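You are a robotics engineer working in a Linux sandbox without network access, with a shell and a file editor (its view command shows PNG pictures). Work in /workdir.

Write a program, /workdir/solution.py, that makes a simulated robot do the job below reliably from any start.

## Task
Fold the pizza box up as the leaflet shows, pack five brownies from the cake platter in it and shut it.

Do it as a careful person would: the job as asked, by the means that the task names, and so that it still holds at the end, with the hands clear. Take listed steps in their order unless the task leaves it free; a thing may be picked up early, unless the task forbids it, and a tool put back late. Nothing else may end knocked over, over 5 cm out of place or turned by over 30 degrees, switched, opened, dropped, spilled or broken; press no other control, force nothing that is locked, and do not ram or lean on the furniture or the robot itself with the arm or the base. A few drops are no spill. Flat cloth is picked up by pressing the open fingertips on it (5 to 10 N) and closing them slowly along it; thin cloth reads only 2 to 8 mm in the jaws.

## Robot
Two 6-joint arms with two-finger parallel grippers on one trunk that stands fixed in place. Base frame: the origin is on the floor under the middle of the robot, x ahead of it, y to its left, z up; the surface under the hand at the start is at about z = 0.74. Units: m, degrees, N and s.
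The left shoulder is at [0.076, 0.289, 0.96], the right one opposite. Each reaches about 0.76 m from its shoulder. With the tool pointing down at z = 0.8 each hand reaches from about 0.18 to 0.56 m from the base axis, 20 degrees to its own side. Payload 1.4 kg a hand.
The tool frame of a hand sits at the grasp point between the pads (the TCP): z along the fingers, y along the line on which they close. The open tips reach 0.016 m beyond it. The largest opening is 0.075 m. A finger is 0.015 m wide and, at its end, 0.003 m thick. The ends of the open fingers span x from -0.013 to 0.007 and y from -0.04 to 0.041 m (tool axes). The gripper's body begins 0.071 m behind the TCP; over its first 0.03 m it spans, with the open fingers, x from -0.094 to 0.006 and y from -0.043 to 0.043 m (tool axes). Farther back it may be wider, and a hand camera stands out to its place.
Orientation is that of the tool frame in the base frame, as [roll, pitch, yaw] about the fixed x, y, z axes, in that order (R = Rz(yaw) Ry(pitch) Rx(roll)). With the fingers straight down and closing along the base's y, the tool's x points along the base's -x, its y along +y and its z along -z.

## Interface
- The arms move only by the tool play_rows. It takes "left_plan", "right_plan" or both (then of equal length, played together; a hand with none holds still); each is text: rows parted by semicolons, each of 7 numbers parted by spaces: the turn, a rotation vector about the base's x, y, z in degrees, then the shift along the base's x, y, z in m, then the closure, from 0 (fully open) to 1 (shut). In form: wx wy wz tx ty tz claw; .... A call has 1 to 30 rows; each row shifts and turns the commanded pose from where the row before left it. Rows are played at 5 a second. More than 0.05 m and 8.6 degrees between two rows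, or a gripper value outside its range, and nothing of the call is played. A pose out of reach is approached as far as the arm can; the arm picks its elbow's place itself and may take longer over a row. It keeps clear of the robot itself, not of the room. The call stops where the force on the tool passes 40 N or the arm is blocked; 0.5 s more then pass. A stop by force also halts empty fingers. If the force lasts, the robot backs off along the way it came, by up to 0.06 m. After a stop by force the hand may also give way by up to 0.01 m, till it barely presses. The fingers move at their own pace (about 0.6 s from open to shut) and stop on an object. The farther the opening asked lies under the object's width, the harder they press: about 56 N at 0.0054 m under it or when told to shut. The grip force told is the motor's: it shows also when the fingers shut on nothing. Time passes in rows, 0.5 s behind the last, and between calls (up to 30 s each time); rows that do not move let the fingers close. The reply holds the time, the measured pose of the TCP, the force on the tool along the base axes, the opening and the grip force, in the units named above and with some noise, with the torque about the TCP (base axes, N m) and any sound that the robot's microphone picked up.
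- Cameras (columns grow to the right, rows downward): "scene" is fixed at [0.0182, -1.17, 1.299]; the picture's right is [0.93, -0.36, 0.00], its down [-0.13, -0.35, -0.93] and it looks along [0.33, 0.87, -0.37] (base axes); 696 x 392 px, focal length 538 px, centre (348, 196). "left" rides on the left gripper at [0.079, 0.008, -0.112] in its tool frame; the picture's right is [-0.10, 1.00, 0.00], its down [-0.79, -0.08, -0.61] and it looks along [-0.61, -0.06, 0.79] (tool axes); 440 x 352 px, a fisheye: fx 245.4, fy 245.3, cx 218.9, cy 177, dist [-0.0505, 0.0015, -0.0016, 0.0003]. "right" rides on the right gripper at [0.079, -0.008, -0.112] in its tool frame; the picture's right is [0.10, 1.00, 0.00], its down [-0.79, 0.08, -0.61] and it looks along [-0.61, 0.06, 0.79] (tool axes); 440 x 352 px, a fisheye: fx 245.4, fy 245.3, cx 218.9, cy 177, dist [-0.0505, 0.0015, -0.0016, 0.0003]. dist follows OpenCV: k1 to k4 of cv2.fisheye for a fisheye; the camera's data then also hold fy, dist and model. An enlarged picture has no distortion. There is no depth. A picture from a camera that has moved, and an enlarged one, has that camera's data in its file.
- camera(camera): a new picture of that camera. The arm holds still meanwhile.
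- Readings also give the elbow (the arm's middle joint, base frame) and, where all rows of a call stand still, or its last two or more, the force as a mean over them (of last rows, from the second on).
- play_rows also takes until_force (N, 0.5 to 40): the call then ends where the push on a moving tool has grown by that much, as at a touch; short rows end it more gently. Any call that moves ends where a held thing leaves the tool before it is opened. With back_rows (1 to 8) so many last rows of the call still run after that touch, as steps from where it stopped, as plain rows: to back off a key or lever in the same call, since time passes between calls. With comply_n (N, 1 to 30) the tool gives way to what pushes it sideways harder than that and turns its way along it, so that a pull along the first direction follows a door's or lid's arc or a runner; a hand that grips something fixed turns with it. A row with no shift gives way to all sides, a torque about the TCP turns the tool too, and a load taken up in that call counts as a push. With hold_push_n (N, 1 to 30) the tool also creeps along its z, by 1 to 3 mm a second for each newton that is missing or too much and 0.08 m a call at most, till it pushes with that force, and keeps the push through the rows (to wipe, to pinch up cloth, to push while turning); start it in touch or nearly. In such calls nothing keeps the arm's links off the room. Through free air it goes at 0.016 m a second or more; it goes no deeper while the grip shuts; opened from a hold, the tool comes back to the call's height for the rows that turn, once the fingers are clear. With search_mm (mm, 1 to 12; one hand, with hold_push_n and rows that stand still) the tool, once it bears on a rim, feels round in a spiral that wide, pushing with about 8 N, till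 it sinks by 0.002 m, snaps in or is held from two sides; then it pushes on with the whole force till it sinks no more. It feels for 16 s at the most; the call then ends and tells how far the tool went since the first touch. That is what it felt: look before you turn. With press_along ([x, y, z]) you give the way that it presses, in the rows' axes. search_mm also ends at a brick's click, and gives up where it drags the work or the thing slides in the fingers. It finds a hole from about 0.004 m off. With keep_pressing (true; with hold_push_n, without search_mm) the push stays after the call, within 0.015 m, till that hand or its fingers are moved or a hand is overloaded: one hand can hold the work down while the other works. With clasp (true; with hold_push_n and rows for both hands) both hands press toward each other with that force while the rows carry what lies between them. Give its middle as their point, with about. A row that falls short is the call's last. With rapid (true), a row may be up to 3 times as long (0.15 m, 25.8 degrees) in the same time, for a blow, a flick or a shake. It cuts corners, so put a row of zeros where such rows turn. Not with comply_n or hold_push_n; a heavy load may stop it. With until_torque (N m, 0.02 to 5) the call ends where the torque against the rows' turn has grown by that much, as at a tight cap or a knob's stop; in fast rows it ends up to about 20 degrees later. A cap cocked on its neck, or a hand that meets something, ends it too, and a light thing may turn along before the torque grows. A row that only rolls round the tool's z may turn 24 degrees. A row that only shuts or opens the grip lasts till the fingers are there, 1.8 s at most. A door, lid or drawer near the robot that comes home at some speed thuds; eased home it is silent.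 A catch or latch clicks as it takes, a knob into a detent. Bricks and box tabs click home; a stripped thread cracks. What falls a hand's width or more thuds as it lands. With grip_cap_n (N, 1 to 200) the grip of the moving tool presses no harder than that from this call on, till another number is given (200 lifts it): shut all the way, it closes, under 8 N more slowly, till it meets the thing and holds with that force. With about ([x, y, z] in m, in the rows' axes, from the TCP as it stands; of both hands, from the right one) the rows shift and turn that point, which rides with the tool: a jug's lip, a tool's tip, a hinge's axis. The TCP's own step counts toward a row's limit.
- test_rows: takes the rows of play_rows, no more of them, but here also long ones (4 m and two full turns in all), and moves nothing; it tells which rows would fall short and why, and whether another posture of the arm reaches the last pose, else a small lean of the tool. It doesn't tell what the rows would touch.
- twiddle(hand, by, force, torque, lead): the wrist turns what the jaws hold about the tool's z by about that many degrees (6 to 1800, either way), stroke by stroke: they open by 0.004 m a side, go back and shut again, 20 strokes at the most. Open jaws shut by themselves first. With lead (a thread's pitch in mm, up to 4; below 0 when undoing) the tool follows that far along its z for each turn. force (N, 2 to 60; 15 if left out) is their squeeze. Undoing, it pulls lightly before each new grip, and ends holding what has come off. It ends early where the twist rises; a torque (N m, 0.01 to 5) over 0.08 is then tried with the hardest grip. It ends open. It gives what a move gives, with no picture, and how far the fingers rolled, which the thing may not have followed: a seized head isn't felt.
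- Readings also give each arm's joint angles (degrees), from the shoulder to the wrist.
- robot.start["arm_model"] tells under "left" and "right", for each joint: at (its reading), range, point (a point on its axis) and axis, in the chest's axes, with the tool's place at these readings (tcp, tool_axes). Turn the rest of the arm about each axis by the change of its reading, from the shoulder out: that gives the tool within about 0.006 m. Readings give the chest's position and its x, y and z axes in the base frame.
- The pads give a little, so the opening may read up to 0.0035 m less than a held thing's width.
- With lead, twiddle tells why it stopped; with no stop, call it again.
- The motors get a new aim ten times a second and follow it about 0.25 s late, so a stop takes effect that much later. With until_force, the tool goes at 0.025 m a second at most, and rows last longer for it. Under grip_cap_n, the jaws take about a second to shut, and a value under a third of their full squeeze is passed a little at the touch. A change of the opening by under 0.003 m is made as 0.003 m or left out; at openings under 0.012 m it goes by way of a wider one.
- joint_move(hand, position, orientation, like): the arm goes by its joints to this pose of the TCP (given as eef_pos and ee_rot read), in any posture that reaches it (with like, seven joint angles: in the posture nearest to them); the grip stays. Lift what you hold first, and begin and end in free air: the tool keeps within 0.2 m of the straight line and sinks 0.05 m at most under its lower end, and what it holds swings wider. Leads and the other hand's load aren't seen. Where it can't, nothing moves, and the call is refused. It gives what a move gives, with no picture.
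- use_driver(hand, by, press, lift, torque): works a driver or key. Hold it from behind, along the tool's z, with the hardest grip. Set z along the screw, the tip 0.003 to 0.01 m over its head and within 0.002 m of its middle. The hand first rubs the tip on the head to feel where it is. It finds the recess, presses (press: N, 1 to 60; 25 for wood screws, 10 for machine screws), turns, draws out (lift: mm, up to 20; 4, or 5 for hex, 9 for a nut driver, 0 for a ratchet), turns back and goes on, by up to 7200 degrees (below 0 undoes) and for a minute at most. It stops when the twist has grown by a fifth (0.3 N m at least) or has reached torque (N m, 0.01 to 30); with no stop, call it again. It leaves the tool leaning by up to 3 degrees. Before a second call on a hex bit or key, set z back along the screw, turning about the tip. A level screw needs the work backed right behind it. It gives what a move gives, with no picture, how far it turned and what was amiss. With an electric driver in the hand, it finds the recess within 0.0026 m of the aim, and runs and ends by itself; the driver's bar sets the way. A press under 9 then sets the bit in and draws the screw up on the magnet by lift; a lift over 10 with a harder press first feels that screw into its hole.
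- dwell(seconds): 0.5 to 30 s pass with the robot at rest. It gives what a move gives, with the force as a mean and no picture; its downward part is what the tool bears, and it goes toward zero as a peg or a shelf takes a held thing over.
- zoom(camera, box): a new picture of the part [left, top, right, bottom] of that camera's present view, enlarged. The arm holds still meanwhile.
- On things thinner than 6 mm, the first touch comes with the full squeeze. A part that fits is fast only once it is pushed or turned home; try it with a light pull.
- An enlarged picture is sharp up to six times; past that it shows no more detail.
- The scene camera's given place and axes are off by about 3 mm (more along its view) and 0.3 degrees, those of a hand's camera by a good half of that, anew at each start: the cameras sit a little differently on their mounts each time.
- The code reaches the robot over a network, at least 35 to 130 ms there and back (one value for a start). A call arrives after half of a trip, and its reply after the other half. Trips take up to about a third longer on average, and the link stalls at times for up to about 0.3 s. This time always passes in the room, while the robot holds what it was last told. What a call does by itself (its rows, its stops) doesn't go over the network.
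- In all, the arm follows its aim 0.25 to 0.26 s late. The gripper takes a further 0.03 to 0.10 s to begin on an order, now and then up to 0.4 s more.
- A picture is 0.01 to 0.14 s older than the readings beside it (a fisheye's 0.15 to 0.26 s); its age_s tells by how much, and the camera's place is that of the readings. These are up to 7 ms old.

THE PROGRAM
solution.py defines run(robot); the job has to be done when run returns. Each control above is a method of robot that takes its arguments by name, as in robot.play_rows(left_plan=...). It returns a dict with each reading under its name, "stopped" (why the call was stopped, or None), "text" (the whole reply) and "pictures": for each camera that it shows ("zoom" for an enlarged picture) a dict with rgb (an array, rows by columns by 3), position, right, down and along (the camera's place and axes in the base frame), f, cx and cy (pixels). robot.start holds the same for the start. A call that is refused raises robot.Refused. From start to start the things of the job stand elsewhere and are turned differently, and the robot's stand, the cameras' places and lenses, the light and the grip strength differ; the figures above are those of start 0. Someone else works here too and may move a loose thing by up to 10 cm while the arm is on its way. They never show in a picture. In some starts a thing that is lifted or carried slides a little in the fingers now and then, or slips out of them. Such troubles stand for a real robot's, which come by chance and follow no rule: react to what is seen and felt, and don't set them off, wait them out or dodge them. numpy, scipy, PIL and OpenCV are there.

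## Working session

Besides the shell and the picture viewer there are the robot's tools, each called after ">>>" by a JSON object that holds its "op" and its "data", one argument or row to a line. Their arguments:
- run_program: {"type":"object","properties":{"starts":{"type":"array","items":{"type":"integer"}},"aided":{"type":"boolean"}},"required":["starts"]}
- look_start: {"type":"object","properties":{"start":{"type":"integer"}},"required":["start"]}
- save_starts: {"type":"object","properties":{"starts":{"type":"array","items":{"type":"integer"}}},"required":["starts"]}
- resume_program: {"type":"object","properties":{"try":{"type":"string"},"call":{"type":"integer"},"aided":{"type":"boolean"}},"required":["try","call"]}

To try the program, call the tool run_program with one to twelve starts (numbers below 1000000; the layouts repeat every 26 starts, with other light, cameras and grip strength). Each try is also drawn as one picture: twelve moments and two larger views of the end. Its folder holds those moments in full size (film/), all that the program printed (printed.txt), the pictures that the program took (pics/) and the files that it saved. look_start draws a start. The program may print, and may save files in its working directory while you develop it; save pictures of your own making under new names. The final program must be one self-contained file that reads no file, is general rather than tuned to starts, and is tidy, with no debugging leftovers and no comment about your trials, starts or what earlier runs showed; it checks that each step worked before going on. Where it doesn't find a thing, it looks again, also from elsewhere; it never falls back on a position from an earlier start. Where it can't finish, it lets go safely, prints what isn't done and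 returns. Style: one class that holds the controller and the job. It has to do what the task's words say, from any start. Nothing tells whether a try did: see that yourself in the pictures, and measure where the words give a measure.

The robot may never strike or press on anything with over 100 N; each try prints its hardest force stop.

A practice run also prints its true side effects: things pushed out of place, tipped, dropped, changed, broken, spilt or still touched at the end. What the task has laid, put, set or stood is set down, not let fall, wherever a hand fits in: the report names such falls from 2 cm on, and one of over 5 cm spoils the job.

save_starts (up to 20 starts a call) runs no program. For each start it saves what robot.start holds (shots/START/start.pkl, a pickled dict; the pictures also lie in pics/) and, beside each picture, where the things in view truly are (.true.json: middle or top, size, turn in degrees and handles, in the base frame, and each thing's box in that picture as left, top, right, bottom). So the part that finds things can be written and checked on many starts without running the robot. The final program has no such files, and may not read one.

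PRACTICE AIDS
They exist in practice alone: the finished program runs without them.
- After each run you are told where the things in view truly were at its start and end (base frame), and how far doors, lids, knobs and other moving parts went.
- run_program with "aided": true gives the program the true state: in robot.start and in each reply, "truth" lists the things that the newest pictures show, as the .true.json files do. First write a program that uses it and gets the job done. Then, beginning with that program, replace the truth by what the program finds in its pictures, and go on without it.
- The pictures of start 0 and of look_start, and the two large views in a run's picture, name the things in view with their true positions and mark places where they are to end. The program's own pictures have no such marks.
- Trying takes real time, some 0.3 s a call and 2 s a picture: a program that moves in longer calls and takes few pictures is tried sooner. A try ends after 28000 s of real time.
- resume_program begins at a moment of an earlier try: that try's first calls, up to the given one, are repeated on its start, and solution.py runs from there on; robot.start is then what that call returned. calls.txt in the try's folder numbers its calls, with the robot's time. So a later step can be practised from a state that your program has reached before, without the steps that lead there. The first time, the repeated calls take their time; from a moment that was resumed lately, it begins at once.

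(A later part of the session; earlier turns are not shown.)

>>> {"op": "run_program", "data": {
  "starts": [140,141,142,143,144,145,146,147,148,149,150,151],
  "aided": false
}}

```text
start 140: the program ran to its end; ended at 957 s after 472 calls; force stops 5, the hardest at 49 N; side effects: none; picture: runs/109_start140/film.png
truly, at the start (base frame, m): pizza box middle [0.449, 0.012, 0.741], turned -172.0 degrees; brownie middle [0.664, 0.083, 0.757], turned -92.0 degrees; pizza box inside top [0.45, 0.01, 0.743], turned -172.0 degrees; brownie middle [0.666, 0.16, 0.757], turned -87.0 degrees; brownie middle [0.666, -0.072, 0.757], turned -88.0 degrees; brownie middle [0.665, -0.15, 0.757], turned -87.0 degrees; brownie middle [0.665, 0.005, 0.757], turned -91.0 degrees; pizza box right front ear middle [0.31, 0.121, 0.741], turned to -0.0 degrees (shut 90.0, open 0.0); pizza box right back ear middle [0.347, -0.131, 0.741], turned to 0.0 degrees (shut 90.0, open 0.0); pizza box inner wall middle [0.423, 0.194, 0.741], turned to 0.0 degrees (shut 90.0, open 0.0); pizza box wall top middle [0.427, 0.166, 0.741], turned to -0.0 degrees (shut 90.0, open 0.0); pizza box front wall middle [0.431, 0.138, 0.741], turned to -0.0 degrees (shut 90.0, open 0.0); pizza box right lid wing middle [0.374, -0.254, 0.741], turned to 0.0 degrees (shut 90.0, open 0.0); pizza box right side middle [0.328, -0.006, 0.741], turned to 0.0 degrees (shut 90.0, open 0.0); pizza box back wall middle [0.468, -0.114, 0.741], turned to -0.0 degrees (shut 90.0, open 0.0); pizza box lid middle [0.485, -0.235, 0.741], turned to 0.0 degrees (shut 90.0, open 0.0)
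truly, at the end (base frame, m): pizza box wall top middle [0.369, 0.24, 0.793], turned to 87.9 degrees (shut 90.0, open 0.0); pizza box front wall middle [0.369, 0.244, 0.767], turned to 89.4 degrees (shut 90.0, open 0.0); pizza box inner wall middle [0.369, 0.237, 0.768], turned to 91.3 degrees (shut 90.0, open 0.0); pizza box lid flap middle [0.369, 0.232, 0.765], turned to 85.9 degrees (shut 90.0, open 0.0); pizza box lid middle [0.367, 0.135, 0.789], turned to 94.0 degrees (shut 90.0, open 0.0); pizza box right side middle [0.271, 0.144, 0.767], turned to 90.3 degrees (shut 90.0, open 0.0); pizza box right lid wing middle [0.276, 0.14, 0.769], turned to 92.5 degrees (shut 90.0, open 0.0); pizza box left side middle [0.463, 0.14, 0.767], turned to 90.7 degrees (shut 90.0, open 0.0)
truly, parts that move: pizza box right front ear turns from 90 (shut) to 0 (open) degrees: -0 at the start, -77.7 to 136 on the way, 89.6 at the end; pizza box right back ear turns from 90 (shut) to 0 (open) degrees: 0 at the start, -77.7 to 172 on the way, 102.5 at the end; pizza box inner wall turns from 90 (shut) to 0 (open) degrees: 0 at the start, 0 to 138.6 on the way, 91.3 at the end; pizza box wall top turns from 90 (shut) to 0 (open) degrees: -0 at the start, -1 to 89.2 on the way, 87.9 at the end; pizza box front wall turns from 90 (shut) to 0 (open) degrees: -0 at the start, -0.1 to 90.8 on the way, 89.4 at the end; pizza box right lid wing turns from 90 (shut) to 0 (open) degrees: 0 at the start, 0 to 157.6 on the way, 92.5 at the end; pizza box right side turns from 90 (shut) to 0 (open) degrees: 0 at the start, 0 to 160.7 on the way, 90.3 at the end; pizza box back wall turns from 90 (shut) to 0 (open) degrees: -0 at the start, -0.5 to 88 on the way, 88 at the end

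start 141: the program ran to its end; ended at 888 s after 439 calls; force stops 8, the hardest at 52 N; side effects: none; picture: runs/109_start141/film.png
truly, at the start (base frame, m): pizza box middle [0.392, -0.055, 0.741], turned 168.0 degrees; pizza box inside top [0.392, -0.057, 0.743], turned 168.0 degrees; brownie middle [0.616, 0.06, 0.757], turned -87.0 degrees; brownie middle [0.614, -0.017, 0.757], turned -92.0 degrees; brownie middle [0.615, -0.095, 0.757], turned -91.0 degrees; brownie middle [0.616, -0.172, 0.757], turned -88.0 degrees; pizza box right front ear middle [0.3, 0.095, 0.741], turned to -0.0 degrees (shut 90.0, open 0.0); pizza box right side middle [0.273, -0.029, 0.741], turned to 0.0 degrees (shut 90.0, open 0.0); pizza box lid flap middle [0.314, -0.414, 0.741], turned to 0.0 degrees (shut 90.0, open 0.0); pizza box front wall middle [0.419, 0.069, 0.741], turned to -0.0 degrees (shut 90.0, open 0.0); pizza box wall top middle [0.425, 0.097, 0.741], turned to -0.0 degrees (shut 90.0, open 0.0); pizza box inner wall middle [0.431, 0.125, 0.741], turned to 0.0 degrees (shut 90.0, open 0.0); pizza box right back ear middle [0.246, -0.153, 0.741], turned to 0.0 degrees (shut 90.0, open 0.0); pizza box right lid wing middle [0.229, -0.278, 0.741], turned to 0.0 degrees (shut 90.0, open 0.0); pizza box lid middle [0.339, -0.299, 0.741], turned to -0.0 degrees (shut 90.0, open 0.0); pizza box back wall middle [0.365, -0.18, 0.741], turned to -0.0 degrees (shut 90.0, open 0.0)
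truly, at the end (base frame, m): pizza box wall top middle [0.355, 0.251, 0.793], turned to 87.9 degrees (shut 90.0, open 0.0); pizza box front wall middle [0.355, 0.254, 0.767], turned to 89.4 degrees (shut 90.0, open 0.0); pizza box inner wall middle [0.355, 0.247, 0.768], turned to 91.3 degrees (shut 90.0, open 0.0); pizza box lid middle [0.355, 0.146, 0.789], turned to 93.8 degrees (shut 90.0, open 0.0); pizza box right side middle [0.258, 0.153, 0.767], turned to 89.8 degrees (shut 90.0, open 0.0); pizza box right lid wing middle [0.264, 0.149, 0.769], turned to 92.6 degrees (shut 90.0, open 0.0); pizza box left side middle [0.451, 0.152, 0.767], turned to 90.9 degrees (shut 90.0, open 0.0)
truly, parts that move: pizza box right front ear turns from 90 (shut) to 0 (open) degrees: -0 at the start, -75.8 to 135.3 on the way, 89.6 at the end; pizza box right side turns from 90 (shut) to 0 (open) degrees: 0 at the start, 0 to 160.1 on the way, 89.8 at the end; pizza box lid flap turns from 90 (shut) to 0 (open) degrees: 0 at the start, -26.2 to 135.2 on the way, 86.1 at the end; pizza box front wall turns from 90 (shut) to 0 (open) degrees: -0 at the start, -0.1 to 90.7 on the way, 89.4 at the end; pizza box wall top turns from 90 (shut) to 0 (open) degrees: -0 at the start, -1.3 to 89.7 on the way, 87.9 at the end; pizza box inner wall turns from 90 (shut) to 0 (open) degrees: 0 at the start, 0 to 139.6 on the way, 91.3 at the end; pizza box right back ear turns from 90 (shut) to 0 (open) degrees: 0 at the start, -75.8 to 172 on the way, 102.4 at the end; pizza box right lid wing turns from 90 (shut) to 0 (open) degrees: 0 at the start, 0 to 157.9 on the way, 92.6 at the end

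start 142: the program ran to its end; ended at 968 s after 460 calls; force stops 10, the hardest at 52 N; side effects: brownie broken; picture: runs/109_start142/film.png
truly, at the start (base frame, m): pizza box middle [0.377, 0.054, 0.741], turned -174.0 degrees; brownie middle [0.566, 0.21, 0.757], turned -87.0 degrees; pizza box inside top [0.377, 0.052, 0.743], turned -174.0 degrees; brownie middle [0.564, 0.132, 0.757], turned -92.0 degrees; brownie middle [0.566, -0.023, 0.757], turned -88.0 degrees; brownie middle [0.565, -0.1, 0.757], turned -87.0 degrees; brownie middle [0.565, 0.055, 0.757], turned -91.0 degrees; pizza box inner wall middle [0.359, 0.237, 0.741], turned to 0.0 degrees (shut 90.0, open 0.0); pizza box wall top middle [0.361, 0.209, 0.741], turned to -0.0 degrees (shut 90.0, open 0.0); pizza box front wall middle [0.364, 0.18, 0.741], turned to -0.0 degrees (shut 90.0, open 0.0); pizza box right back ear middle [0.268, -0.084, 0.741], turned to 0.0 degrees (shut 90.0, open 0.0); pizza box back wall middle [0.389, -0.073, 0.741], turned to -0.0 degrees (shut 90.0, open 0.0); pizza box right lid wing middle [0.29, -0.209, 0.741], turned to 0.0 degrees (shut 90.0, open 0.0); pizza box left front ear middle [0.486, 0.193, 0.741], turned to -0.0 degrees (shut 90.0, open 0.0); pizza box lid middle [0.401, -0.194, 0.741], turned to 0.0 degrees (shut 90.0, open 0.0); pizza box right front ear middle [0.243, 0.169, 0.741], turned to -0.0 degrees (shut 90.0, open 0.0)
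truly, at the end (base frame, m): pizza box wall top middle [0.367, 0.254, 0.793], turned to 88.0 degrees (shut 90.0, open 0.0); pizza box front wall middle [0.367, 0.258, 0.767], turned to 89.4 degrees (shut 90.0, open 0.0); pizza box inner wall middle [0.367, 0.251, 0.768], turned to 91.2 degrees (shut 90.0, open 0.0); pizza box lid flap middle [0.368, 0.246, 0.765], turned to 86.1 degrees (shut 90.0, open 0.0); pizza box lid middle [0.37, 0.149, 0.789], turned to 93.8 degrees (shut 90.0, open 0.0); pizza box right side middle [0.273, 0.154, 0.767], turned to 90.2 degrees (shut 90.0, open 0.0); pizza box right lid wing middle [0.279, 0.15, 0.769], turned to 92.3 degrees (shut 90.0, open 0.0); pizza box left side middle [0.466, 0.158, 0.767], turned to 90.4 degrees (shut 90.0, open 0.0); folded teal t-shirt middle [0.665, -0.28, 0.771], turned -89.0 degrees; yellow t-shirt middle [0.673, 0.509, 0.773], its own corners (two of the hem, then the upper outer ends) [[0.658, 0.466, 0.741], [0.653, 0.52, 0.741], [0.654, 0.608, 0.741], [0.725, 0.464, 0.741]], the middle of its top edge [0.675, 0.539, 0.797], 19% lying open; folded blue t-shirt middle [0.675, -0.276, 0.75], turned -91.0 degrees
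truly, parts that move: pizza box inner wall turns from 90 (shut) to 0 (open) degrees: 0 at the start, 0 to 138.2 on the way, 91.2 at the end; pizza box wall top turns from 90 (shut) to 0 (open) degrees: -0 at the start, -0.1 to 90 on the way, 88 at the end; pizza box front wall turns from 90 (shut) to 0 (open) degrees: -0 at the start, -0.1 to 90.6 on the way, 89.4 at the end; pizza box right back ear turns from 90 (shut) to 0 (open) degrees: 0 at the start, -75.9 to 172 on the way, 102.4 at the end; pizza box back wall turns from 90 (shut) to 0 (open) degrees: -0 at the start, -0.7 to 90.9 on the way, 88.3 at the end; pizza box right lid wing turns from 90 (shut) to 0 (open) degrees: 0 at the start, 0 to 156.5 on the way, 92.3 at the end; pizza box left front ear turns from 90 (shut) to 0 (open) degrees: -0 at the start, -60.3 to 135.5 on the way, 89.6 at the end; pizza box lid turns from 90 (shut) to 0 (open) degrees: 0 at the start, -4.6 to 93.8 on the way, 93.8 at the end

start 143: the program ran to its end; ended at 1028 s after 503 calls; force stops 2, the hardest at 50 N; side effects: none; picture: runs/109_start143/film.png
truly, at the start (base frame, m): pizza box middle [0.476, -0.11, 0.741], turned 174.0 degrees; brownie middle [0.716, -0.172, 0.757], turned -88.0 degrees; pizza box inside top [0.475, -0.112, 0.743], turned 174.0 degrees; brownie middle [0.714, -0.017, 0.757], turned -92.0 degrees; brownie middle [0.715, -0.25, 0.757], turned -87.0 degrees; brownie middle [0.716, 0.06, 0.757], turned -87.0 degrees; brownie middle [0.715, -0.095, 0.757], turned -91.0 degrees; pizza box right back ear middle [0.342, -0.224, 0.741], turned to 0.0 degrees (shut 90.0, open 0.0); pizza box right front ear middle [0.367, 0.029, 0.741], turned to -0.0 degrees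 (shut 90.0, open 0.0); pizza box right lid wing middle [0.339, -0.351, 0.741], turned to 0.0 degrees (shut 90.0, open 0.0); pizza box back wall middle [0.463, -0.237, 0.741], turned to -0.0 degrees (shut 90.0, open 0.0); pizza box lid middle [0.451, -0.358, 0.741], turned to 0.0 degrees (shut 90.0, open 0.0); pizza box right side middle [0.354, -0.098, 0.741], turned to 0.0 degrees (shut 90.0, open 0.0); pizza box wall top middle [0.491, 0.045, 0.741], turned to -0.0 degrees (shut 90.0, open 0.0); pizza box front wall middle [0.488, 0.017, 0.741], turned to -0.0 degrees (shut 90.0, open 0.0); pizza box inner wall middle [0.494, 0.074, 0.741], turned to 0.0 degrees (shut 90.0, open 0.0)
truly, at the end (base frame, m): pizza box inside top [0.422, 0.146, 0.743], turned 179.0 degrees; pizza box wall top middle [0.424, 0.246, 0.793], turned to 83.7 degrees (shut 90.0, open 0.0); pizza box front wall middle [0.424, 0.249, 0.767], turned to 89.5 degrees (shut 90.0, open 0.0); pizza box inner wall middle [0.424, 0.242, 0.768], turned to 95.5 degrees (shut 90.0, open 0.0); pizza box lid flap middle [0.424, 0.238, 0.765], turned to 86.7 degrees (shut 90.0, open 0.0); pizza box right side middle [0.325, 0.15, 0.767], turned to 89.8 degrees (shut 90.0, open 0.0); pizza box right lid wing middle [0.331, 0.147, 0.769], turned to 92.7 degrees (shut 90.0, open 0.0); pizza box lid middle [0.422, 0.141, 0.789], turned to 93.3 degrees (shut 90.0, open 0.0); pizza box left side middle [0.518, 0.145, 0.767], turned to 89.8 degrees (shut 90.0, open 0.0)
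truly, parts that move: pizza box right back ear turns from 90 (shut) to 0 (open) degrees: 0 at the start, -75.6 to 172 on the way, 98.6 at the end; pizza box right front ear turns from 90 (shut) to 0 (open) degrees: -0 at the start, -75.7 to 132.6 on the way, 89.6 at the end; pizza box right lid wing turns from 90 (shut) to 0 (open) degrees: 0 at the start, 0 to 157.8 on the way, 92.7 at the end; pizza box back wall turns from 90 (shut) to 0 (open) degrees: -0 at the start, -1.3 to 22 on the way, 21.9 at the end; pizza box lid turns from 90 (shut) to 0 (open) degrees: 0 at the start, -1.9 to 93.3 on the way, 93.3 at the end; pizza box right side turns from 90 (shut) to 0 (open) degrees: 0 at the start, 0 to 160.1 on the way, 89.8 at the end; pizza box wall top turns from 90 (shut) to 0 (open) degrees: -0 at the start, -0.4 to 89 on the way, 83.7 at the end; pizza box front wall turns from 90 (shut) to 0 (open) degrees: -0 at the start, -0.1 to 90.7 on the way, 89.5 at the end

start 144: the program ran to its end; ended at 919 s after 431 calls; force stops 4, the hardest at 51 N; side effects: none; picture: runs/109_start144/film.png
truly, at the start (base frame, m): pizza box middle [0.338, -0.104, 0.741], turned 168.0 degrees; brownie middle [0.561, -0.089, 0.757], turned -90.0 degrees; pizza box inside top [0.338, -0.105, 0.743], turned 168.0 degrees; brownie middle [0.563, -0.244, 0.757], turned -86.0 degrees; brownie middle [0.561, 0.066, 0.757], turned -86.0 degrees; brownie middle [0.563, -0.167, 0.757], turned -87.0 degrees; brownie middle [0.56, -0.012, 0.757], turned -91.0 degrees; pizza box back wall middle [0.311, -0.228, 0.741], turned to -0.0 degrees (shut 90.0, open 0.0); pizza box inner wall middle [0.378, 0.077, 0.741], turned to 0.0 degrees (shut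 90.0, open 0.0); pizza box wall top middle [0.372, 0.049, 0.741], turned to -0.0 degrees (shut 90.0, open 0.0); pizza box right front ear middle [0.246, 0.047, 0.741], turned to -0.0 degrees (shut 90.0, open 0.0); pizza box front wall middle [0.366, 0.021, 0.741], turned to -0.0 degrees (shut 90.0, open 0.0); pizza box left back ear middle [0.431, -0.254, 0.741], turned to 0.0 degrees (shut 90.0, open 0.0); pizza box left side middle [0.458, -0.13, 0.741], turned to 0.0 degrees (shut 90.0, open 0.0); pizza box right back ear middle [0.192, -0.202, 0.741], turned to 0.0 degrees (shut 90.0, open 0.0); pizza box lid middle [0.285, -0.347, 0.741], turned to -0.0 degrees (shut 90.0, open 0.0)
truly, at the end (base frame, m): pizza box wall top middle [0.352, 0.245, 0.793], turned to 88.1 degrees (shut 90.0, open 0.0); pizza box front wall middle [0.352, 0.249, 0.767], turned to 89.4 degrees (shut 90.0, open 0.0); pizza box inner wall middle [0.352, 0.241, 0.768], turned to 91.1 degrees (shut 90.0, open 0.0); pizza box lid flap middle [0.352, 0.237, 0.765], turned to 85.9 degrees (shut 90.0, open 0.0); pizza box lid middle [0.352, 0.14, 0.789], turned to 93.9 degrees (shut 90.0, open 0.0); pizza box right side middle [0.256, 0.146, 0.767], turned to 90.5 degrees (shut 90.0, open 0.0); pizza box right lid wing middle [0.261, 0.142, 0.769], turned to 92.7 degrees (shut 90.0, open 0.0); pizza box left side middle [0.448, 0.147, 0.767], turned to 91.2 degrees (shut 90.0, open 0.0); folded teal t-shirt middle [0.665, -0.43, 0.771], turned -89.0 degrees; folded blue t-shirt middle [0.675, -0.426, 0.75], turned -91.0 degrees; yellow t-shirt middle [0.673, 0.359, 0.773], its own corners (two of the hem, then the upper outer ends) [[0.658, 0.316, 0.741], [0.653, 0.37, 0.741], [0.654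, 0.458, 0.741], [0.725, 0.314, 0.741]], the middle of its top edge [0.675, 0.389, 0.797], 19% lying open
truly, parts that move: pizza box back wall turns from 90 (shut) to 0 (open) degrees: -0 at the start, -0.5 to 22.6 on the way, 22.6 at the end; pizza box inner wall turns from 90 (shut) to 0 (open) degrees: 0 at the start, 0 to 138 on the way, 91.1 at the end; pizza box wall top turns from 90 (shut) to 0 (open) degrees: -0 at the start, -0.4 to 89.5 on the way, 88.1 at the end; pizza box right front ear turns from 90 (shut) to 0 (open) degrees: -0 at the start, -76 to 135.2 on the way, 89.6 at the end; pizza box front wall turns from 90 (shut) to 0 (open) degrees: -0 at the start, -0.1 to 90.7 on the way, 89.4 at the end; pizza box left back ear turns from 90 (shut) to 0 (open) degrees: 0 at the start, -63.2 to 172 on the way, 102.8 at the end; pizza box left side turns from 90 (shut) to 0 (open) degrees: 0 at the start, 0 to 156.1 on the way, 91.2 at the end; pizza box right back ear turns from 90 (shut) to 0 (open) degrees: 0 at the start, -75.9 to 172 on the way, 102.4 at the end

start 145: the program ran to its end; ended at 853 s after 422 calls; force stops 4, the hardest at 54 N; side effects: none; picture: runs/109_start145/film.png
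truly, at the start (base frame, m): pizza box middle [0.395, 0.103, 0.741], turned 157.0 degrees; brownie middle [0.615, 0.005, 0.757], turned -91.0 degrees; pizza box inside top [0.394, 0.101, 0.743], turned 157.0 degrees; brownie middle [0.616, 0.16, 0.757], turned -87.0 degrees; brownie middle [0.614, 0.083, 0.757], turned -92.0 degrees; brownie middle [0.616, -0.072, 0.757], turned -88.0 degrees; brownie middle [0.615, -0.15, 0.757], turned -87.0 degrees; pizza box right side middle [0.282, 0.15, 0.741], turned to 0.0 degrees (shut 90.0, open 0.0); pizza box right front ear middle [0.331, 0.267, 0.741], turned to -0.0 degrees (shut 90.0, open 0.0); pizza box right back ear middle [0.233, 0.033, 0.741], turned to 0.0 degrees (shut 90.0, open 0.0); pizza box front wall middle [0.443, 0.22, 0.741], turned to -0.0 degrees (shut 90.0, open 0.0); pizza box wall top middle [0.455, 0.247, 0.741], turned to -0.0 degrees (shut 90.0, open 0.0); pizza box back wall middle [0.346, -0.015, 0.741], turned to -0.0 degrees (shut 90.0, open 0.0); pizza box inner wall middle [0.465, 0.273, 0.741], turned to 0.0 degrees (shut 90.0, open 0.0); pizza box lid flap middle [0.254, -0.236, 0.741], turned to 0.0 degrees (shut 90.0, open 0.0); pizza box left side middle [0.508, 0.056, 0.741], turned to 0.0 degrees (shut 90.0, open 0.0)
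truly, at the end (base frame, m): pizza box wall top middle [0.358, 0.243, 0.793], turned to 89.1 degrees (shut 90.0, open 0.0); pizza box front wall middle [0.358, 0.246, 0.767], turned to 89.4 degrees (shut 90.0, open 0.0); pizza box inner wall middle [0.358, 0.239, 0.768], turned to 90.1 degrees (shut 90.0, open 0.0); pizza box lid flap middle [0.358, 0.234, 0.765], turned to 85.7 degrees (shut 90.0, open 0.0); pizza box lid middle [0.355, 0.137, 0.789], turned to 94.1 degrees (shut 90.0, open 0.0); pizza box right side middle [0.259, 0.147, 0.767], turned to 89.7 degrees (shut 90.0, open 0.0); pizza box right lid wing middle [0.264, 0.143, 0.769], turned to 92.8 degrees (shut 90.0, open 0.0); pizza box left side middle [0.452, 0.141, 0.767], turned to 89.7 degrees (shut 90.0, open 0.0)
truly, parts that move: pizza box right side turns from 90 (shut) to 0 (open) degrees: 0 at the start, 0 to 160.7 on the way, 89.7 at the end; pizza box right front ear turns from 90 (shut) to 0 (open) degrees: -0 at the start, -77.7 to 132.4 on the way, 89.6 at the end; pizza box right back ear turns from 90 (shut) to 0 (open) degrees: 0 at the start, -77.7 to 172 on the way, 102.5 at the end; pizza box front wall turns from 90 (shut) to 0 (open) degrees: -0 at the start, -0.1 to 90.9 on the way, 89.4 at the end; pizza box wall top turns from 90 (shut) to 0 (open) degrees: -0 at the start, -0.1 to 90.4 on the way, 89.1 at the end; pizza box back wall turns from 90 (shut) to 0 (open) degrees: -0 at the start, -1.2 to 88.7 on the way, 88.7 at the end; pizza box inner wall turns from 90 (shut) to 0 (open) degrees: 0 at the start, 0 to 133.5 on the way, 90.1 at the end; pizza box lid flap turns from 90 (shut) to 0 (open) degrees: 0 at the start, -25.9 to 133.8 on the way, 85.7 at the end

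start 146: the program ran to its end; ended at 908 s after 445 calls; force stops 5, the hardest at 51 N; side effects: none; picture: runs/109_start146/film.png
truly, at the start (base frame, m): pizza box middle [0.37, 0.018, 0.741], turned -167.0 degrees; brownie middle [0.614, 0.083, 0.757], turned -92.0 degrees; pizza box inside top [0.37, 0.017, 0.743], turned -167.0 degrees; brownie middle [0.615, -0.15, 0.757], turned -87.0 degrees; brownie middle [0.616, 0.16, 0.757], turned -87.0 degrees; brownie middle [0.616, -0.072, 0.757], turned -88.0 degrees; brownie middle [0.615, 0.005, 0.757], turned -91.0 degrees; pizza box right back ear middle [0.279, -0.132, 0.741], turned to 0.0 degrees (shut 90.0, open 0.0); pizza box back wall middle [0.398, -0.106, 0.741], turned to -0.0 degrees (shut 90.0, open 0.0); pizza box wall top middle [0.336, 0.171, 0.741], turned to -0.0 degrees (shut 90.0, open 0.0); pizza box inner wall middle [0.329, 0.198, 0.741], turned to 0.0 degrees (shut 90.0, open 0.0); pizza box front wall middle [0.342, 0.142, 0.741], turned to -0.0 degrees (shut 90.0, open 0.0); pizza box right side middle [0.251, -0.009, 0.741], turned to -0.0 degrees (shut 90.0, open 0.0); pizza box right front ear middle [0.223, 0.116, 0.741], turned to -0.0 degrees (shut 90.0, open 0.0); pizza box right lid wing middle [0.316, -0.253, 0.741], turned to 0.0 degrees (shut 90.0, open 0.0); pizza box lid middle [0.425, -0.225, 0.741], turned to 0.0 degrees (shut 90.0, open 0.0)
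truly, at the end (base frame, m): pizza box middle [0.354, 0.14, 0.741], turned 179.0 degrees; pizza box wall top middle [0.356, 0.238, 0.793], turned to 89.4 degrees (shut 90.0, open 0.0); pizza box front wall middle [0.356, 0.242, 0.767], turned to 89.4 degrees (shut 90.0, open 0.0); pizza box inner wall middle [0.356, 0.235, 0.767], turned to 89.8 degrees (shut 90.0, open 0.0); pizza box lid flap middle [0.356, 0.23, 0.765], turned to 85.6 degrees (shut 90.0, open 0.0); pizza box lid middle [0.354, 0.133, 0.789], turned to 94.2 degrees (shut 90.0, open 0.0); pizza box right side middle [0.258, 0.142, 0.767], turned to 90.1 degrees (shut 90.0, open 0.0); pizza box right lid wing middle [0.263, 0.138, 0.769], turned to 91.9 degrees (shut 90.0, open 0.0); pizza box left side middle [0.45, 0.138, 0.767], turned to 90.5 degrees (shut 90.0, open 0.0)
truly, parts that move: pizza box right back ear turns from 90 (shut) to 0 (open) degrees: 0 at the start, -78.3 to 172 on the way, 102.2 at the end; pizza box back wall turns from 90 (shut) to 0 (open) degrees: -0 at the start, -1 to 90.9 on the way, 22.6 at the end; pizza box wall top turns from 90 (shut) to 0 (open) degrees: -0 at the start, -0.1 to 90.7 on the way, 89.4 at the end; pizza box inner wall turns from 90 (shut) to 0 (open) degrees: 0 at the start, 0 to 138.2 on the way, 89.8 at the end; pizza box front wall turns from 90 (shut) to 0 (open) degrees: -0 at the start, -0.1 to 90.6 on the way, 89.4 at the end; pizza box right side turns from 90 (shut) to 0 (open) degrees: -0 at the start, -0 to 160.9 on the way, 90.1 at the end; pizza box right front ear turns from 90 (shut) to 0 (open) degrees: -0 at the start, -78.3 to 129.9 on the way, 89.6 at the end; pizza box right lid wing turns from 90 (shut) to 0 (open) degrees: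 0 at the start, 0 to 156.3 on the way, 91.9 at the end

start 147: the program ran to its end; ended at 975 s after 463 calls; force stops 9, the hardest at 55 N; side effects: none; picture: runs/109_start147/film.png
truly, at the start (base frame, m): pizza box middle [0.391, -0.064, 0.741], turned -167.0 degrees; brownie middle [0.615, -0.2, 0.757], turned -87.0 degrees; pizza box inside top [0.392, -0.065, 0.743], turned -167.0 degrees; brownie middle [0.616, 0.11, 0.757], turned -87.0 degrees; brownie middle [0.614, 0.033, 0.757], turned -92.0 degrees; brownie middle [0.615, -0.045, 0.757], turned -91.0 degrees; brownie middle [0.616, -0.122, 0.757], turned -88.0 degrees; pizza box inner wall middle [0.35, 0.116, 0.741], turned to 0.0 degrees (shut 90.0, open 0.0); pizza box wall top middle [0.356, 0.088, 0.741], turned to -0.0 degrees (shut 90.0, open 0.0); pizza box front wall middle [0.363, 0.06, 0.741], turned to -0.0 degrees (shut 90.0, open 0.0); pizza box right side middle [0.272, -0.091, 0.741], turned to 0.0 degrees (shut 90.0, open 0.0); pizza box right back ear middle [0.301, -0.215, 0.741], turned to 0.0 degrees (shut 90.0, open 0.0); pizza box right front ear middle [0.244, 0.033, 0.741], turned to -0.0 degrees (shut 90.0, open 0.0); pizza box back wall middle [0.42, -0.188, 0.741], turned to -0.0 degrees (shut 90.0, open 0.0); pizza box left front ear middle [0.482, 0.088, 0.741], turned to -0.0 degrees (shut 90.0, open 0.0); pizza box right lid wing middle [0.339, -0.335, 0.741], turned to 0.0 degrees (shut 90.0, open 0.0)
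truly, at the end (base frame, m): pizza box wall top middle [0.343, 0.251, 0.793], turned to 89.1 degrees (shut 90.0, open 0.0); pizza box front wall middle [0.343, 0.255, 0.767], turned to 89.4 degrees (shut 90.0, open 0.0); pizza box inner wall middle [0.343, 0.248, 0.768], turned to 90.1 degrees (shut 90.0, open 0.0); pizza box lid flap middle [0.343, 0.243, 0.766], turned to 85.9 degrees (shut 90.0, open 0.0); pizza box lid middle [0.342, 0.146, 0.79], turned to 93.9 degrees (shut 90.0, open 0.0); pizza box right side middle [0.245, 0.154, 0.767], turned to 89.6 degrees (shut 90.0, open 0.0); pizza box right lid wing middle [0.251, 0.15, 0.77], turned to 91.5 degrees (shut 90.0, open 0.0); pizza box left side middle [0.438, 0.152, 0.767], turned to 90.5 degrees (shut 90.0, open 0.0)
truly, parts that move: pizza box inner wall turns from 90 (shut) to 0 (open) degrees: 0 at the start, 0 to 139.9 on the way, 90.1 at the end; pizza box wall top turns from 90 (shut) to 0 (open) degrees: -0 at the start, -1.1 to 91.1 on the way, 89.1 at the end; pizza box front wall turns from 90 (shut) to 0 (open) degrees: -0 at the start, -0.1 to 90.7 on the way, 89.4 at the end; pizza box right side turns from 90 (shut) to 0 (open) degrees: 0 at the start, 0 to 160 on the way, 89.6 at the end; pizza box right back ear turns from 90 (shut) to 0 (open) degrees: 0 at the start, -75.4 to 172 on the way, 102.5 at the end; pizza box right front ear turns from 90 (shut) to 0 (open) degrees: -0 at the start, -75.4 to 135.7 on the way, 89.6 at the end; pizza box back wall turns from 90 (shut) to 0 (open) degrees: -0 at the start, -1 to 90.9 on the way, 86.7 at the end; pizza box left front ear turns from 90 (shut) to 0 (open) degrees: -0 at the start, -59.4 to 133.6 on the way, 89.6 at the end

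start 148: the program ran to its end; ended at 1013 s after 479 calls; force stops 5, the hardest at 48 N; side effects: none; picture: runs/109_start148/film.png
truly, at the start (base frame, m): pizza box middle [0.406, 0.026, 0.741], turned 170.0 degrees; brownie middle [0.61, -0.141, 0.757], turned -87.0 degrees; pizza box inside top [0.406, 0.024, 0.743], turned 170.0 degrees; brownie middle [0.61, 0.014, 0.757], turned -91.0 degrees; brownie middle [0.611, 0.169, 0.757], turned -87.0 degrees; brownie middle [0.609, 0.092, 0.757], turned -92.0 degrees; brownie middle [0.611, -0.063, 0.757], turned -88.0 degrees; pizza box lid middle [0.364, -0.22, 0.741], turned to 0.0 degrees (shut 90.0, open 0.0); pizza box inner wall middle [0.437, 0.208, 0.741], turned to 0.0 degrees (shut 90.0, open 0.0); pizza box wall top middle [0.433, 0.18, 0.741], turned to -0.0 degrees (shut 90.0, open 0.0); pizza box right front ear middle [0.307, 0.172, 0.741], turned to -0.0 degrees (shut 90.0, open 0.0); pizza box back wall middle [0.385, -0.1, 0.741], turned to -0.0 degrees (shut 90.0, open 0.0); pizza box front wall middle [0.428, 0.151, 0.741], turned to -0.0 degrees (shut 90.0, open 0.0); pizza box right lid wing middle [0.253, -0.205, 0.741], turned to 0.0 degrees (shut 90.0, open 0.0); pizza box right back ear middle [0.265, -0.079, 0.741], turned to 0.0 degrees (shut 90.0, open 0.0); pizza box left lid wing middle [0.474, -0.242, 0.741], turned to 0.0 degrees (shut 90.0, open 0.0)
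truly, at the end (base frame, m): pizza box wall top middle [0.364, 0.239, 0.793], turned to 88.9 degrees (shut 90.0, open 0.0); pizza box front wall middle [0.364, 0.242, 0.767], turned to 89.4 degrees (shut 90.0, open 0.0); pizza box inner wall middle [0.363, 0.235, 0.768], turned to 90.3 degrees (shut 90.0, open 0.0); pizza box lid flap middle [0.363, 0.23, 0.765], turned to 86.1 degrees (shut 90.0, open 0.0); pizza box lid middle [0.358, 0.134, 0.789], turned to 93.8 degrees (shut 90.0, open 0.0); pizza box right side middle [0.262, 0.145, 0.767], turned to 90.1 degrees (shut 90.0, open 0.0); pizza box right lid wing middle [0.267, 0.141, 0.769], turned to 91.9 degrees (shut 90.0, open 0.0); pizza box left side middle [0.455, 0.135, 0.767], turned to 90.5 degrees (shut 90.0, open 0.0)
truly, parts that move: pizza box lid turns from 90 (shut) to 0 (open) degrees: 0 at the start, -2 to 93.8 on the way, 93.8 at the end; pizza box inner wall turns from 90 (shut) to 0 (open) degrees: 0 at the start, 0 to 139.5 on the way, 90.3 at the end; pizza box wall top turns from 90 (shut) to 0 (open) degrees: -0 at the start, -0.2 to 89.6 on the way, 88.9 at the end; pizza box right front ear turns from 90 (shut) to 0 (open) degrees: -0 at the start, -77.3 to 134.2 on the way, 89.6 at the end; pizza box back wall turns from 90 (shut) to 0 (open) degrees: -0 at the start, -0.2 to 90.9 on the way, 22.6 at the end; pizza box front wall turns from 90 (shut) to 0 (open) degrees: -0 at the start, -0.1 to 90.7 on the way, 89.4 at the end; pizza box right lid wing turns from 90 (shut) to 0 (open) degrees: 0 at the start, 0 to 156.5 on the way, 91.9 at the end; pizza box right back ear turns from 90 (shut) to 0 (open) degrees: 0 at the start, -77.2 to 172 on the way, 102.3 at the end

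start 149: the program ran to its end; ended at 909 s after 454 calls; force stops 7, the hardest at 50 N; side effects: none; picture: runs/109_start149/film.png
truly, at the start (base frame, m): pizza box middle [0.327, -0.082, 0.741], turned 174.0 degrees; brownie middle [0.566, -0.122, 0.757], turned -88.0 degrees; pizza box inside top [0.327, -0.084, 0.743], turned 174.0 degrees; brownie middle [0.565, -0.2, 0.757], turned -87.0 degrees; brownie middle [0.566, 0.11, 0.757], turned -87.0 degrees; brownie middle [0.564, 0.033, 0.757], turned -92.0 degrees; brownie middle [0.565, -0.045, 0.757], turned -91.0 degrees; pizza box back wall middle [0.314, -0.209, 0.741], turned to -0.0 degrees (shut 90.0, open 0.0); pizza box inner wall middle [0.347, 0.101, 0.741], turned to 0.0 degrees (shut 90.0, open 0.0); pizza box wall top middle [0.344, 0.073, 0.741], turned to -0.0 degrees (shut 90.0, open 0.0); pizza box front wall middle [0.341, 0.044, 0.741], turned to -0.0 degrees (shut 90.0, open 0.0); pizza box lid middle [0.301, -0.33, 0.741], turned to 0.0 degrees (shut 90.0, open 0.0); pizza box right front ear middle [0.219, 0.057, 0.741], turned to -0.0 degrees (shut 90.0, open 0.0); pizza box left back ear middle [0.435, -0.221, 0.741], turned to 0.0 degrees (shut 90.0, open 0.0); pizza box right back ear middle [0.193, -0.196, 0.741], turned to 0.0 degrees (shut 90.0, open 0.0); pizza box left lid wing middle [0.412, -0.346, 0.741], turned to 0.0 degrees (shut 90.0, open 0.0)
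truly, at the end (base frame, m): pizza box middle [0.357, 0.143, 0.741], turned 177.0 degrees; pizza box wall top middle [0.361, 0.242, 0.793], turned to 88.0 degrees (shut 90.0, open 0.0); pizza box front wall middle [0.361, 0.245, 0.767], turned to 89.4 degrees (shut 90.0, open 0.0); pizza box inner wall middle [0.361, 0.238, 0.768], turned to 91.2 degrees (shut 90.0, open 0.0); pizza box lid flap middle [0.361, 0.233, 0.765], turned to 85.9 degrees (shut 90.0, open 0.0); pizza box lid middle [0.356, 0.136, 0.789], turned to 93.9 degrees (shut 90.0, open 0.0); pizza box right side middle [0.26, 0.147, 0.767], turned to 90.2 degrees (shut 90.0, open 0.0); pizza box right lid wing middle [0.265, 0.143, 0.769], turned to 92.4 degrees (shut 90.0, open 0.0); pizza box left side middle [0.453, 0.139, 0.767], turned to 90.5 degrees (shut 90.0, open 0.0); yellow t-shirt middle [0.673, 0.409, 0.773], its own corners (two of the hem, then the upper outer ends) [[0.658, 0.366, 0.741], [0.653, 0.42, 0.741], [0.654, 0.508, 0.741], [0.725, 0.364, 0.741]], the middle of its top edge [0.675, 0.439, 0.797], 19% lying open; folded teal t-shirt middle [0.665, -0.38, 0.771], turned -89.0 degrees; folded blue t-shirt middle [0.675, -0.376, 0.75], turned -91.0 degrees
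truly, parts that move: pizza box back wall turns from 90 (shut) to 0 (open) degrees: -0 at the start, -3.3 to 90.9 on the way, 88.2 at the end; pizza box inner wall turns from 90 (shut) to 0 (open) degrees: 0 at the start, 0 to 139.7 on the way, 91.2 at the end; pizza box wall top turns from 90 (shut) to 0 (open) degrees: -0 at the start, -1.1 to 89.6 on the way, 88 at the end; pizza box front wall turns from 90 (shut) to 0 (open) degrees: -0 at the start, -0.1 to 90.7 on the way, 89.4 at the end; pizza box lid turns from 90 (shut) to 0 (open) degrees: 0 at the start, -3.4 to 93.9 on the way, 93.9 at the end; pizza box right front ear turns from 90 (shut) to 0 (open) degrees: -0 at the start, -76.5 to 133.8 on the way, 89.6 at the end; pizza box left back ear turns from 90 (shut) to 0 (open) degrees: 0 at the start, -62.7 to 172 on the way, 102.8 at the end; pizza box right back ear turns from 90 (shut) to 0 (open) degrees: 0 at the start, -76.4 to 172 on the way, 102.5 at the end

start 150: the program ran to its end; ended at 1006 s after 468 calls; force stops 5, the hardest at 49 N; side effects: brownie broken; picture: runs/109_start150/film.png
truly, at the start (base frame, m): pizza box middle [0.376, 0.053, 0.741], turned -179.0 degrees; brownie middle [0.615, -0.15, 0.757], turned -87.0 degrees; pizza box inside top [0.376, 0.051, 0.743], turned -179.0 degrees; brownie middle [0.616, 0.16, 0.757], turned -87.0 degrees; brownie middle [0.616, -0.072, 0.757], turned -88.0 degrees; brownie middle [0.614, 0.083, 0.757], turned -92.0 degrees; brownie middle [0.615, 0.005, 0.757], turned -91.0 degrees; pizza box right front ear middle [0.251, 0.178, 0.741], turned to -0.0 degrees (shut 90.0, open 0.0); pizza box front wall middle [0.373, 0.18, 0.741], turned to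 -0.0 degrees (shut 90.0, open 0.0); pizza box wall top middle [0.373, 0.209, 0.741], turned to -0.0 degrees (shut 90.0, open 0.0); pizza box right side middle [0.254, 0.05, 0.741], turned to 0.0 degrees (shut 90.0, open 0.0); pizza box inner wall middle [0.372, 0.237, 0.741], turned to 0.0 degrees (shut 90.0, open 0.0); pizza box lid flap middle [0.383, -0.314, 0.741], turned to 0.0 degrees (shut 90.0, open 0.0); pizza box left front ear middle [0.495, 0.182, 0.741], turned to -0.0 degrees (shut 90.0, open 0.0); pizza box left side middle [0.498, 0.055, 0.741], turned to 0.0 degrees (shut 90.0, open 0.0); pizza box right back ear middle [0.256, -0.076, 0.741], turned to 0.0 degrees (shut 90.0, open 0.0)
truly, at the end (base frame, m): pizza box wall top middle [0.352, 0.238, 0.793], turned to 88.8 degrees (shut 90.0, open 0.0); pizza box front wall middle [0.352, 0.241, 0.767], turned to 89.4 degrees (shut 90.0, open 0.0); pizza box inner wall middle [0.352, 0.234, 0.768], turned to 90.4 degrees (shut 90.0, open 0.0); pizza box lid flap middle [0.352, 0.23, 0.765], turned to 86.0 degrees (shut 90.0, open 0.0); pizza box lid middle [0.347, 0.133, 0.789], turned to 93.8 degrees (shut 90.0, open 0.0); pizza box right side middle [0.251, 0.144, 0.767], turned to 90.1 degrees (shut 90.0, open 0.0); pizza box right lid wing middle [0.256, 0.14, 0.769], turned to 92.6 degrees (shut 90.0, open 0.0); pizza box left side middle [0.444, 0.135, 0.767], turned to 90.5 degrees (shut 90.0, open 0.0)
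truly, parts that move: pizza box right front ear turns from 90 (shut) to 0 (open) degrees: -0 at the start, -78.2 to 130.3 on the way, 89.6 at the end; pizza box front wall turns from 90 (shut) to 0 (open) degrees: -0 at the start, -0.1 to 91.2 on the way, 89.4 at the end; pizza box wall top turns from 90 (shut) to 0 (open) degrees: -0 at the start, -1.1 to 89.9 on the way, 88.8 at the end; pizza box right side turns from 90 (shut) to 0 (open) degrees: 0 at the start, 0 to 160.8 on the way, 90.1 at the end; pizza box inner wall turns from 90 (shut) to 0 (open) degrees: 0 at the start, 0 to 140 on the way, 90.4 at the end; pizza box lid flap turns from 90 (shut) to 0 (open) degrees: 0 at the start, -24.5 to 134 on the way, 86 at the end; pizza box left front ear turns from 90 (shut) to 0 (open) degrees: -0 at the start, -63.7 to 132.9 on the way, 89.6 at the end; pizza box left side turns from 90 (shut) to 0 (open) degrees: 0 at the start, 0 to 157.7 on the way, 90.5 at the end

start 151: the program ran to its end; ended at 1005 s after 472 calls; force stops 3, the hardest at 47 N; side effects: none; picture: runs/109_start151/film.png
truly, at the start (base frame, m): pizza box middle [0.449, -0.026, 0.741], turned -179.0 degrees; brownie middle [0.664, -0.017, 0.757], turned -92.0 degrees; pizza box inside top [0.449, -0.028, 0.743], turned -179.0 degrees; brownie middle [0.666, 0.06, 0.757], turned -87.0 degrees; brownie middle [0.665, -0.25, 0.757], turned -87.0 degrees; brownie middle [0.665, -0.095, 0.757], turned -91.0 degrees; brownie middle [0.666, -0.172, 0.757], turned -88.0 degrees; pizza box right back ear middle [0.328, -0.154, 0.741], turned to 0.0 degrees (shut 90.0, open 0.0); pizza box right front ear middle [0.326, 0.1, 0.741], turned to -0.0 degrees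 (shut 90.0, open 0.0); pizza box right side middle [0.327, -0.028, 0.741], turned to 0.0 degrees (shut 90.0, open 0.0); pizza box right lid wing middle [0.339, -0.28, 0.741], turned to 0.0 degrees (shut 90.0, open 0.0); pizza box back wall middle [0.45, -0.154, 0.741], turned to -0.0 degrees (shut 90.0, open 0.0); pizza box front wall middle [0.448, 0.101, 0.741], turned to -0.0 degrees (shut 90.0, open 0.0); pizza box wall top middle [0.447, 0.13, 0.741], turned to -0.0 degrees (shut 90.0, open 0.0); pizza box lid middle [0.451, -0.276, 0.741], turned to 0.0 degrees (shut 90.0, open 0.0); pizza box inner wall middle [0.447, 0.158, 0.741], turned to 0.0 degrees (shut 90.0, open 0.0)
truly, at the end (base frame, m): pizza box middle [0.367, 0.149, 0.741], turned 179.0 degrees; pizza box inside top [0.367, 0.147, 0.743], turned 179.0 degrees; pizza box wall top middle [0.368, 0.248, 0.793], turned to 89.0 degrees (shut 90.0, open 0.0); pizza box front wall middle [0.368, 0.251, 0.767], turned to 89.4 degrees (shut 90.0, open 0.0); pizza box inner wall middle [0.368, 0.244, 0.768], turned to 90.2 degrees (shut 90.0, open 0.0); pizza box lid flap middle [0.368, 0.24, 0.765], turned to 86.2 degrees (shut 90.0, open 0.0); pizza box lid middle [0.367, 0.143, 0.789], turned to 93.7 degrees (shut 90.0, open 0.0); pizza box right side middle [0.271, 0.15, 0.767], turned to 89.8 degrees (shut 90.0, open 0.0); pizza box right lid wing middle [0.276, 0.146, 0.769], turned to 92.3 degrees (shut 90.0, open 0.0); pizza box left side middle [0.464, 0.148, 0.767], turned to 89.8 degrees (shut 90.0, open 0.0)
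truly, parts that move: pizza box right back ear turns from 90 (shut) to 0 (open) degrees: 0 at the start, -76.3 to 172 on the way, 103 at the end; pizza box right front ear turns from 90 (shut) to 0 (open) degrees: -0 at the start, -76.4 to 132.8 on the way, 89.6 at the end; pizza box right side turns from 90 (shut) to 0 (open) degrees: 0 at the start, 0 to 160.3 on the way, 89.8 at the end; pizza box right lid wing turns from 90 (shut) to 0 (open) degrees: 0 at the start, 0 to 157 on the way, 92.3 at the end; pizza box back wall turns from 90 (shut) to 0 (open) degrees: -0 at the start, -0.2 to 21.4 on the way, 21.4 at the end; pizza box front wall turns from 90 (shut) to 0 (open) degrees: -0 at the start, -0.1 to 90.6 on the way, 89.4 at the end; pizza box wall top turns from 90 (shut) to 0 (open) degrees: -0 at the start, -0.1 to 89.5 on the way, 89 at the end; pizza box lid turns from 90 (shut) to 0 (open) degrees: 0 at the start, -1.9 to 93.7 on the way, 93.7 at the end
```

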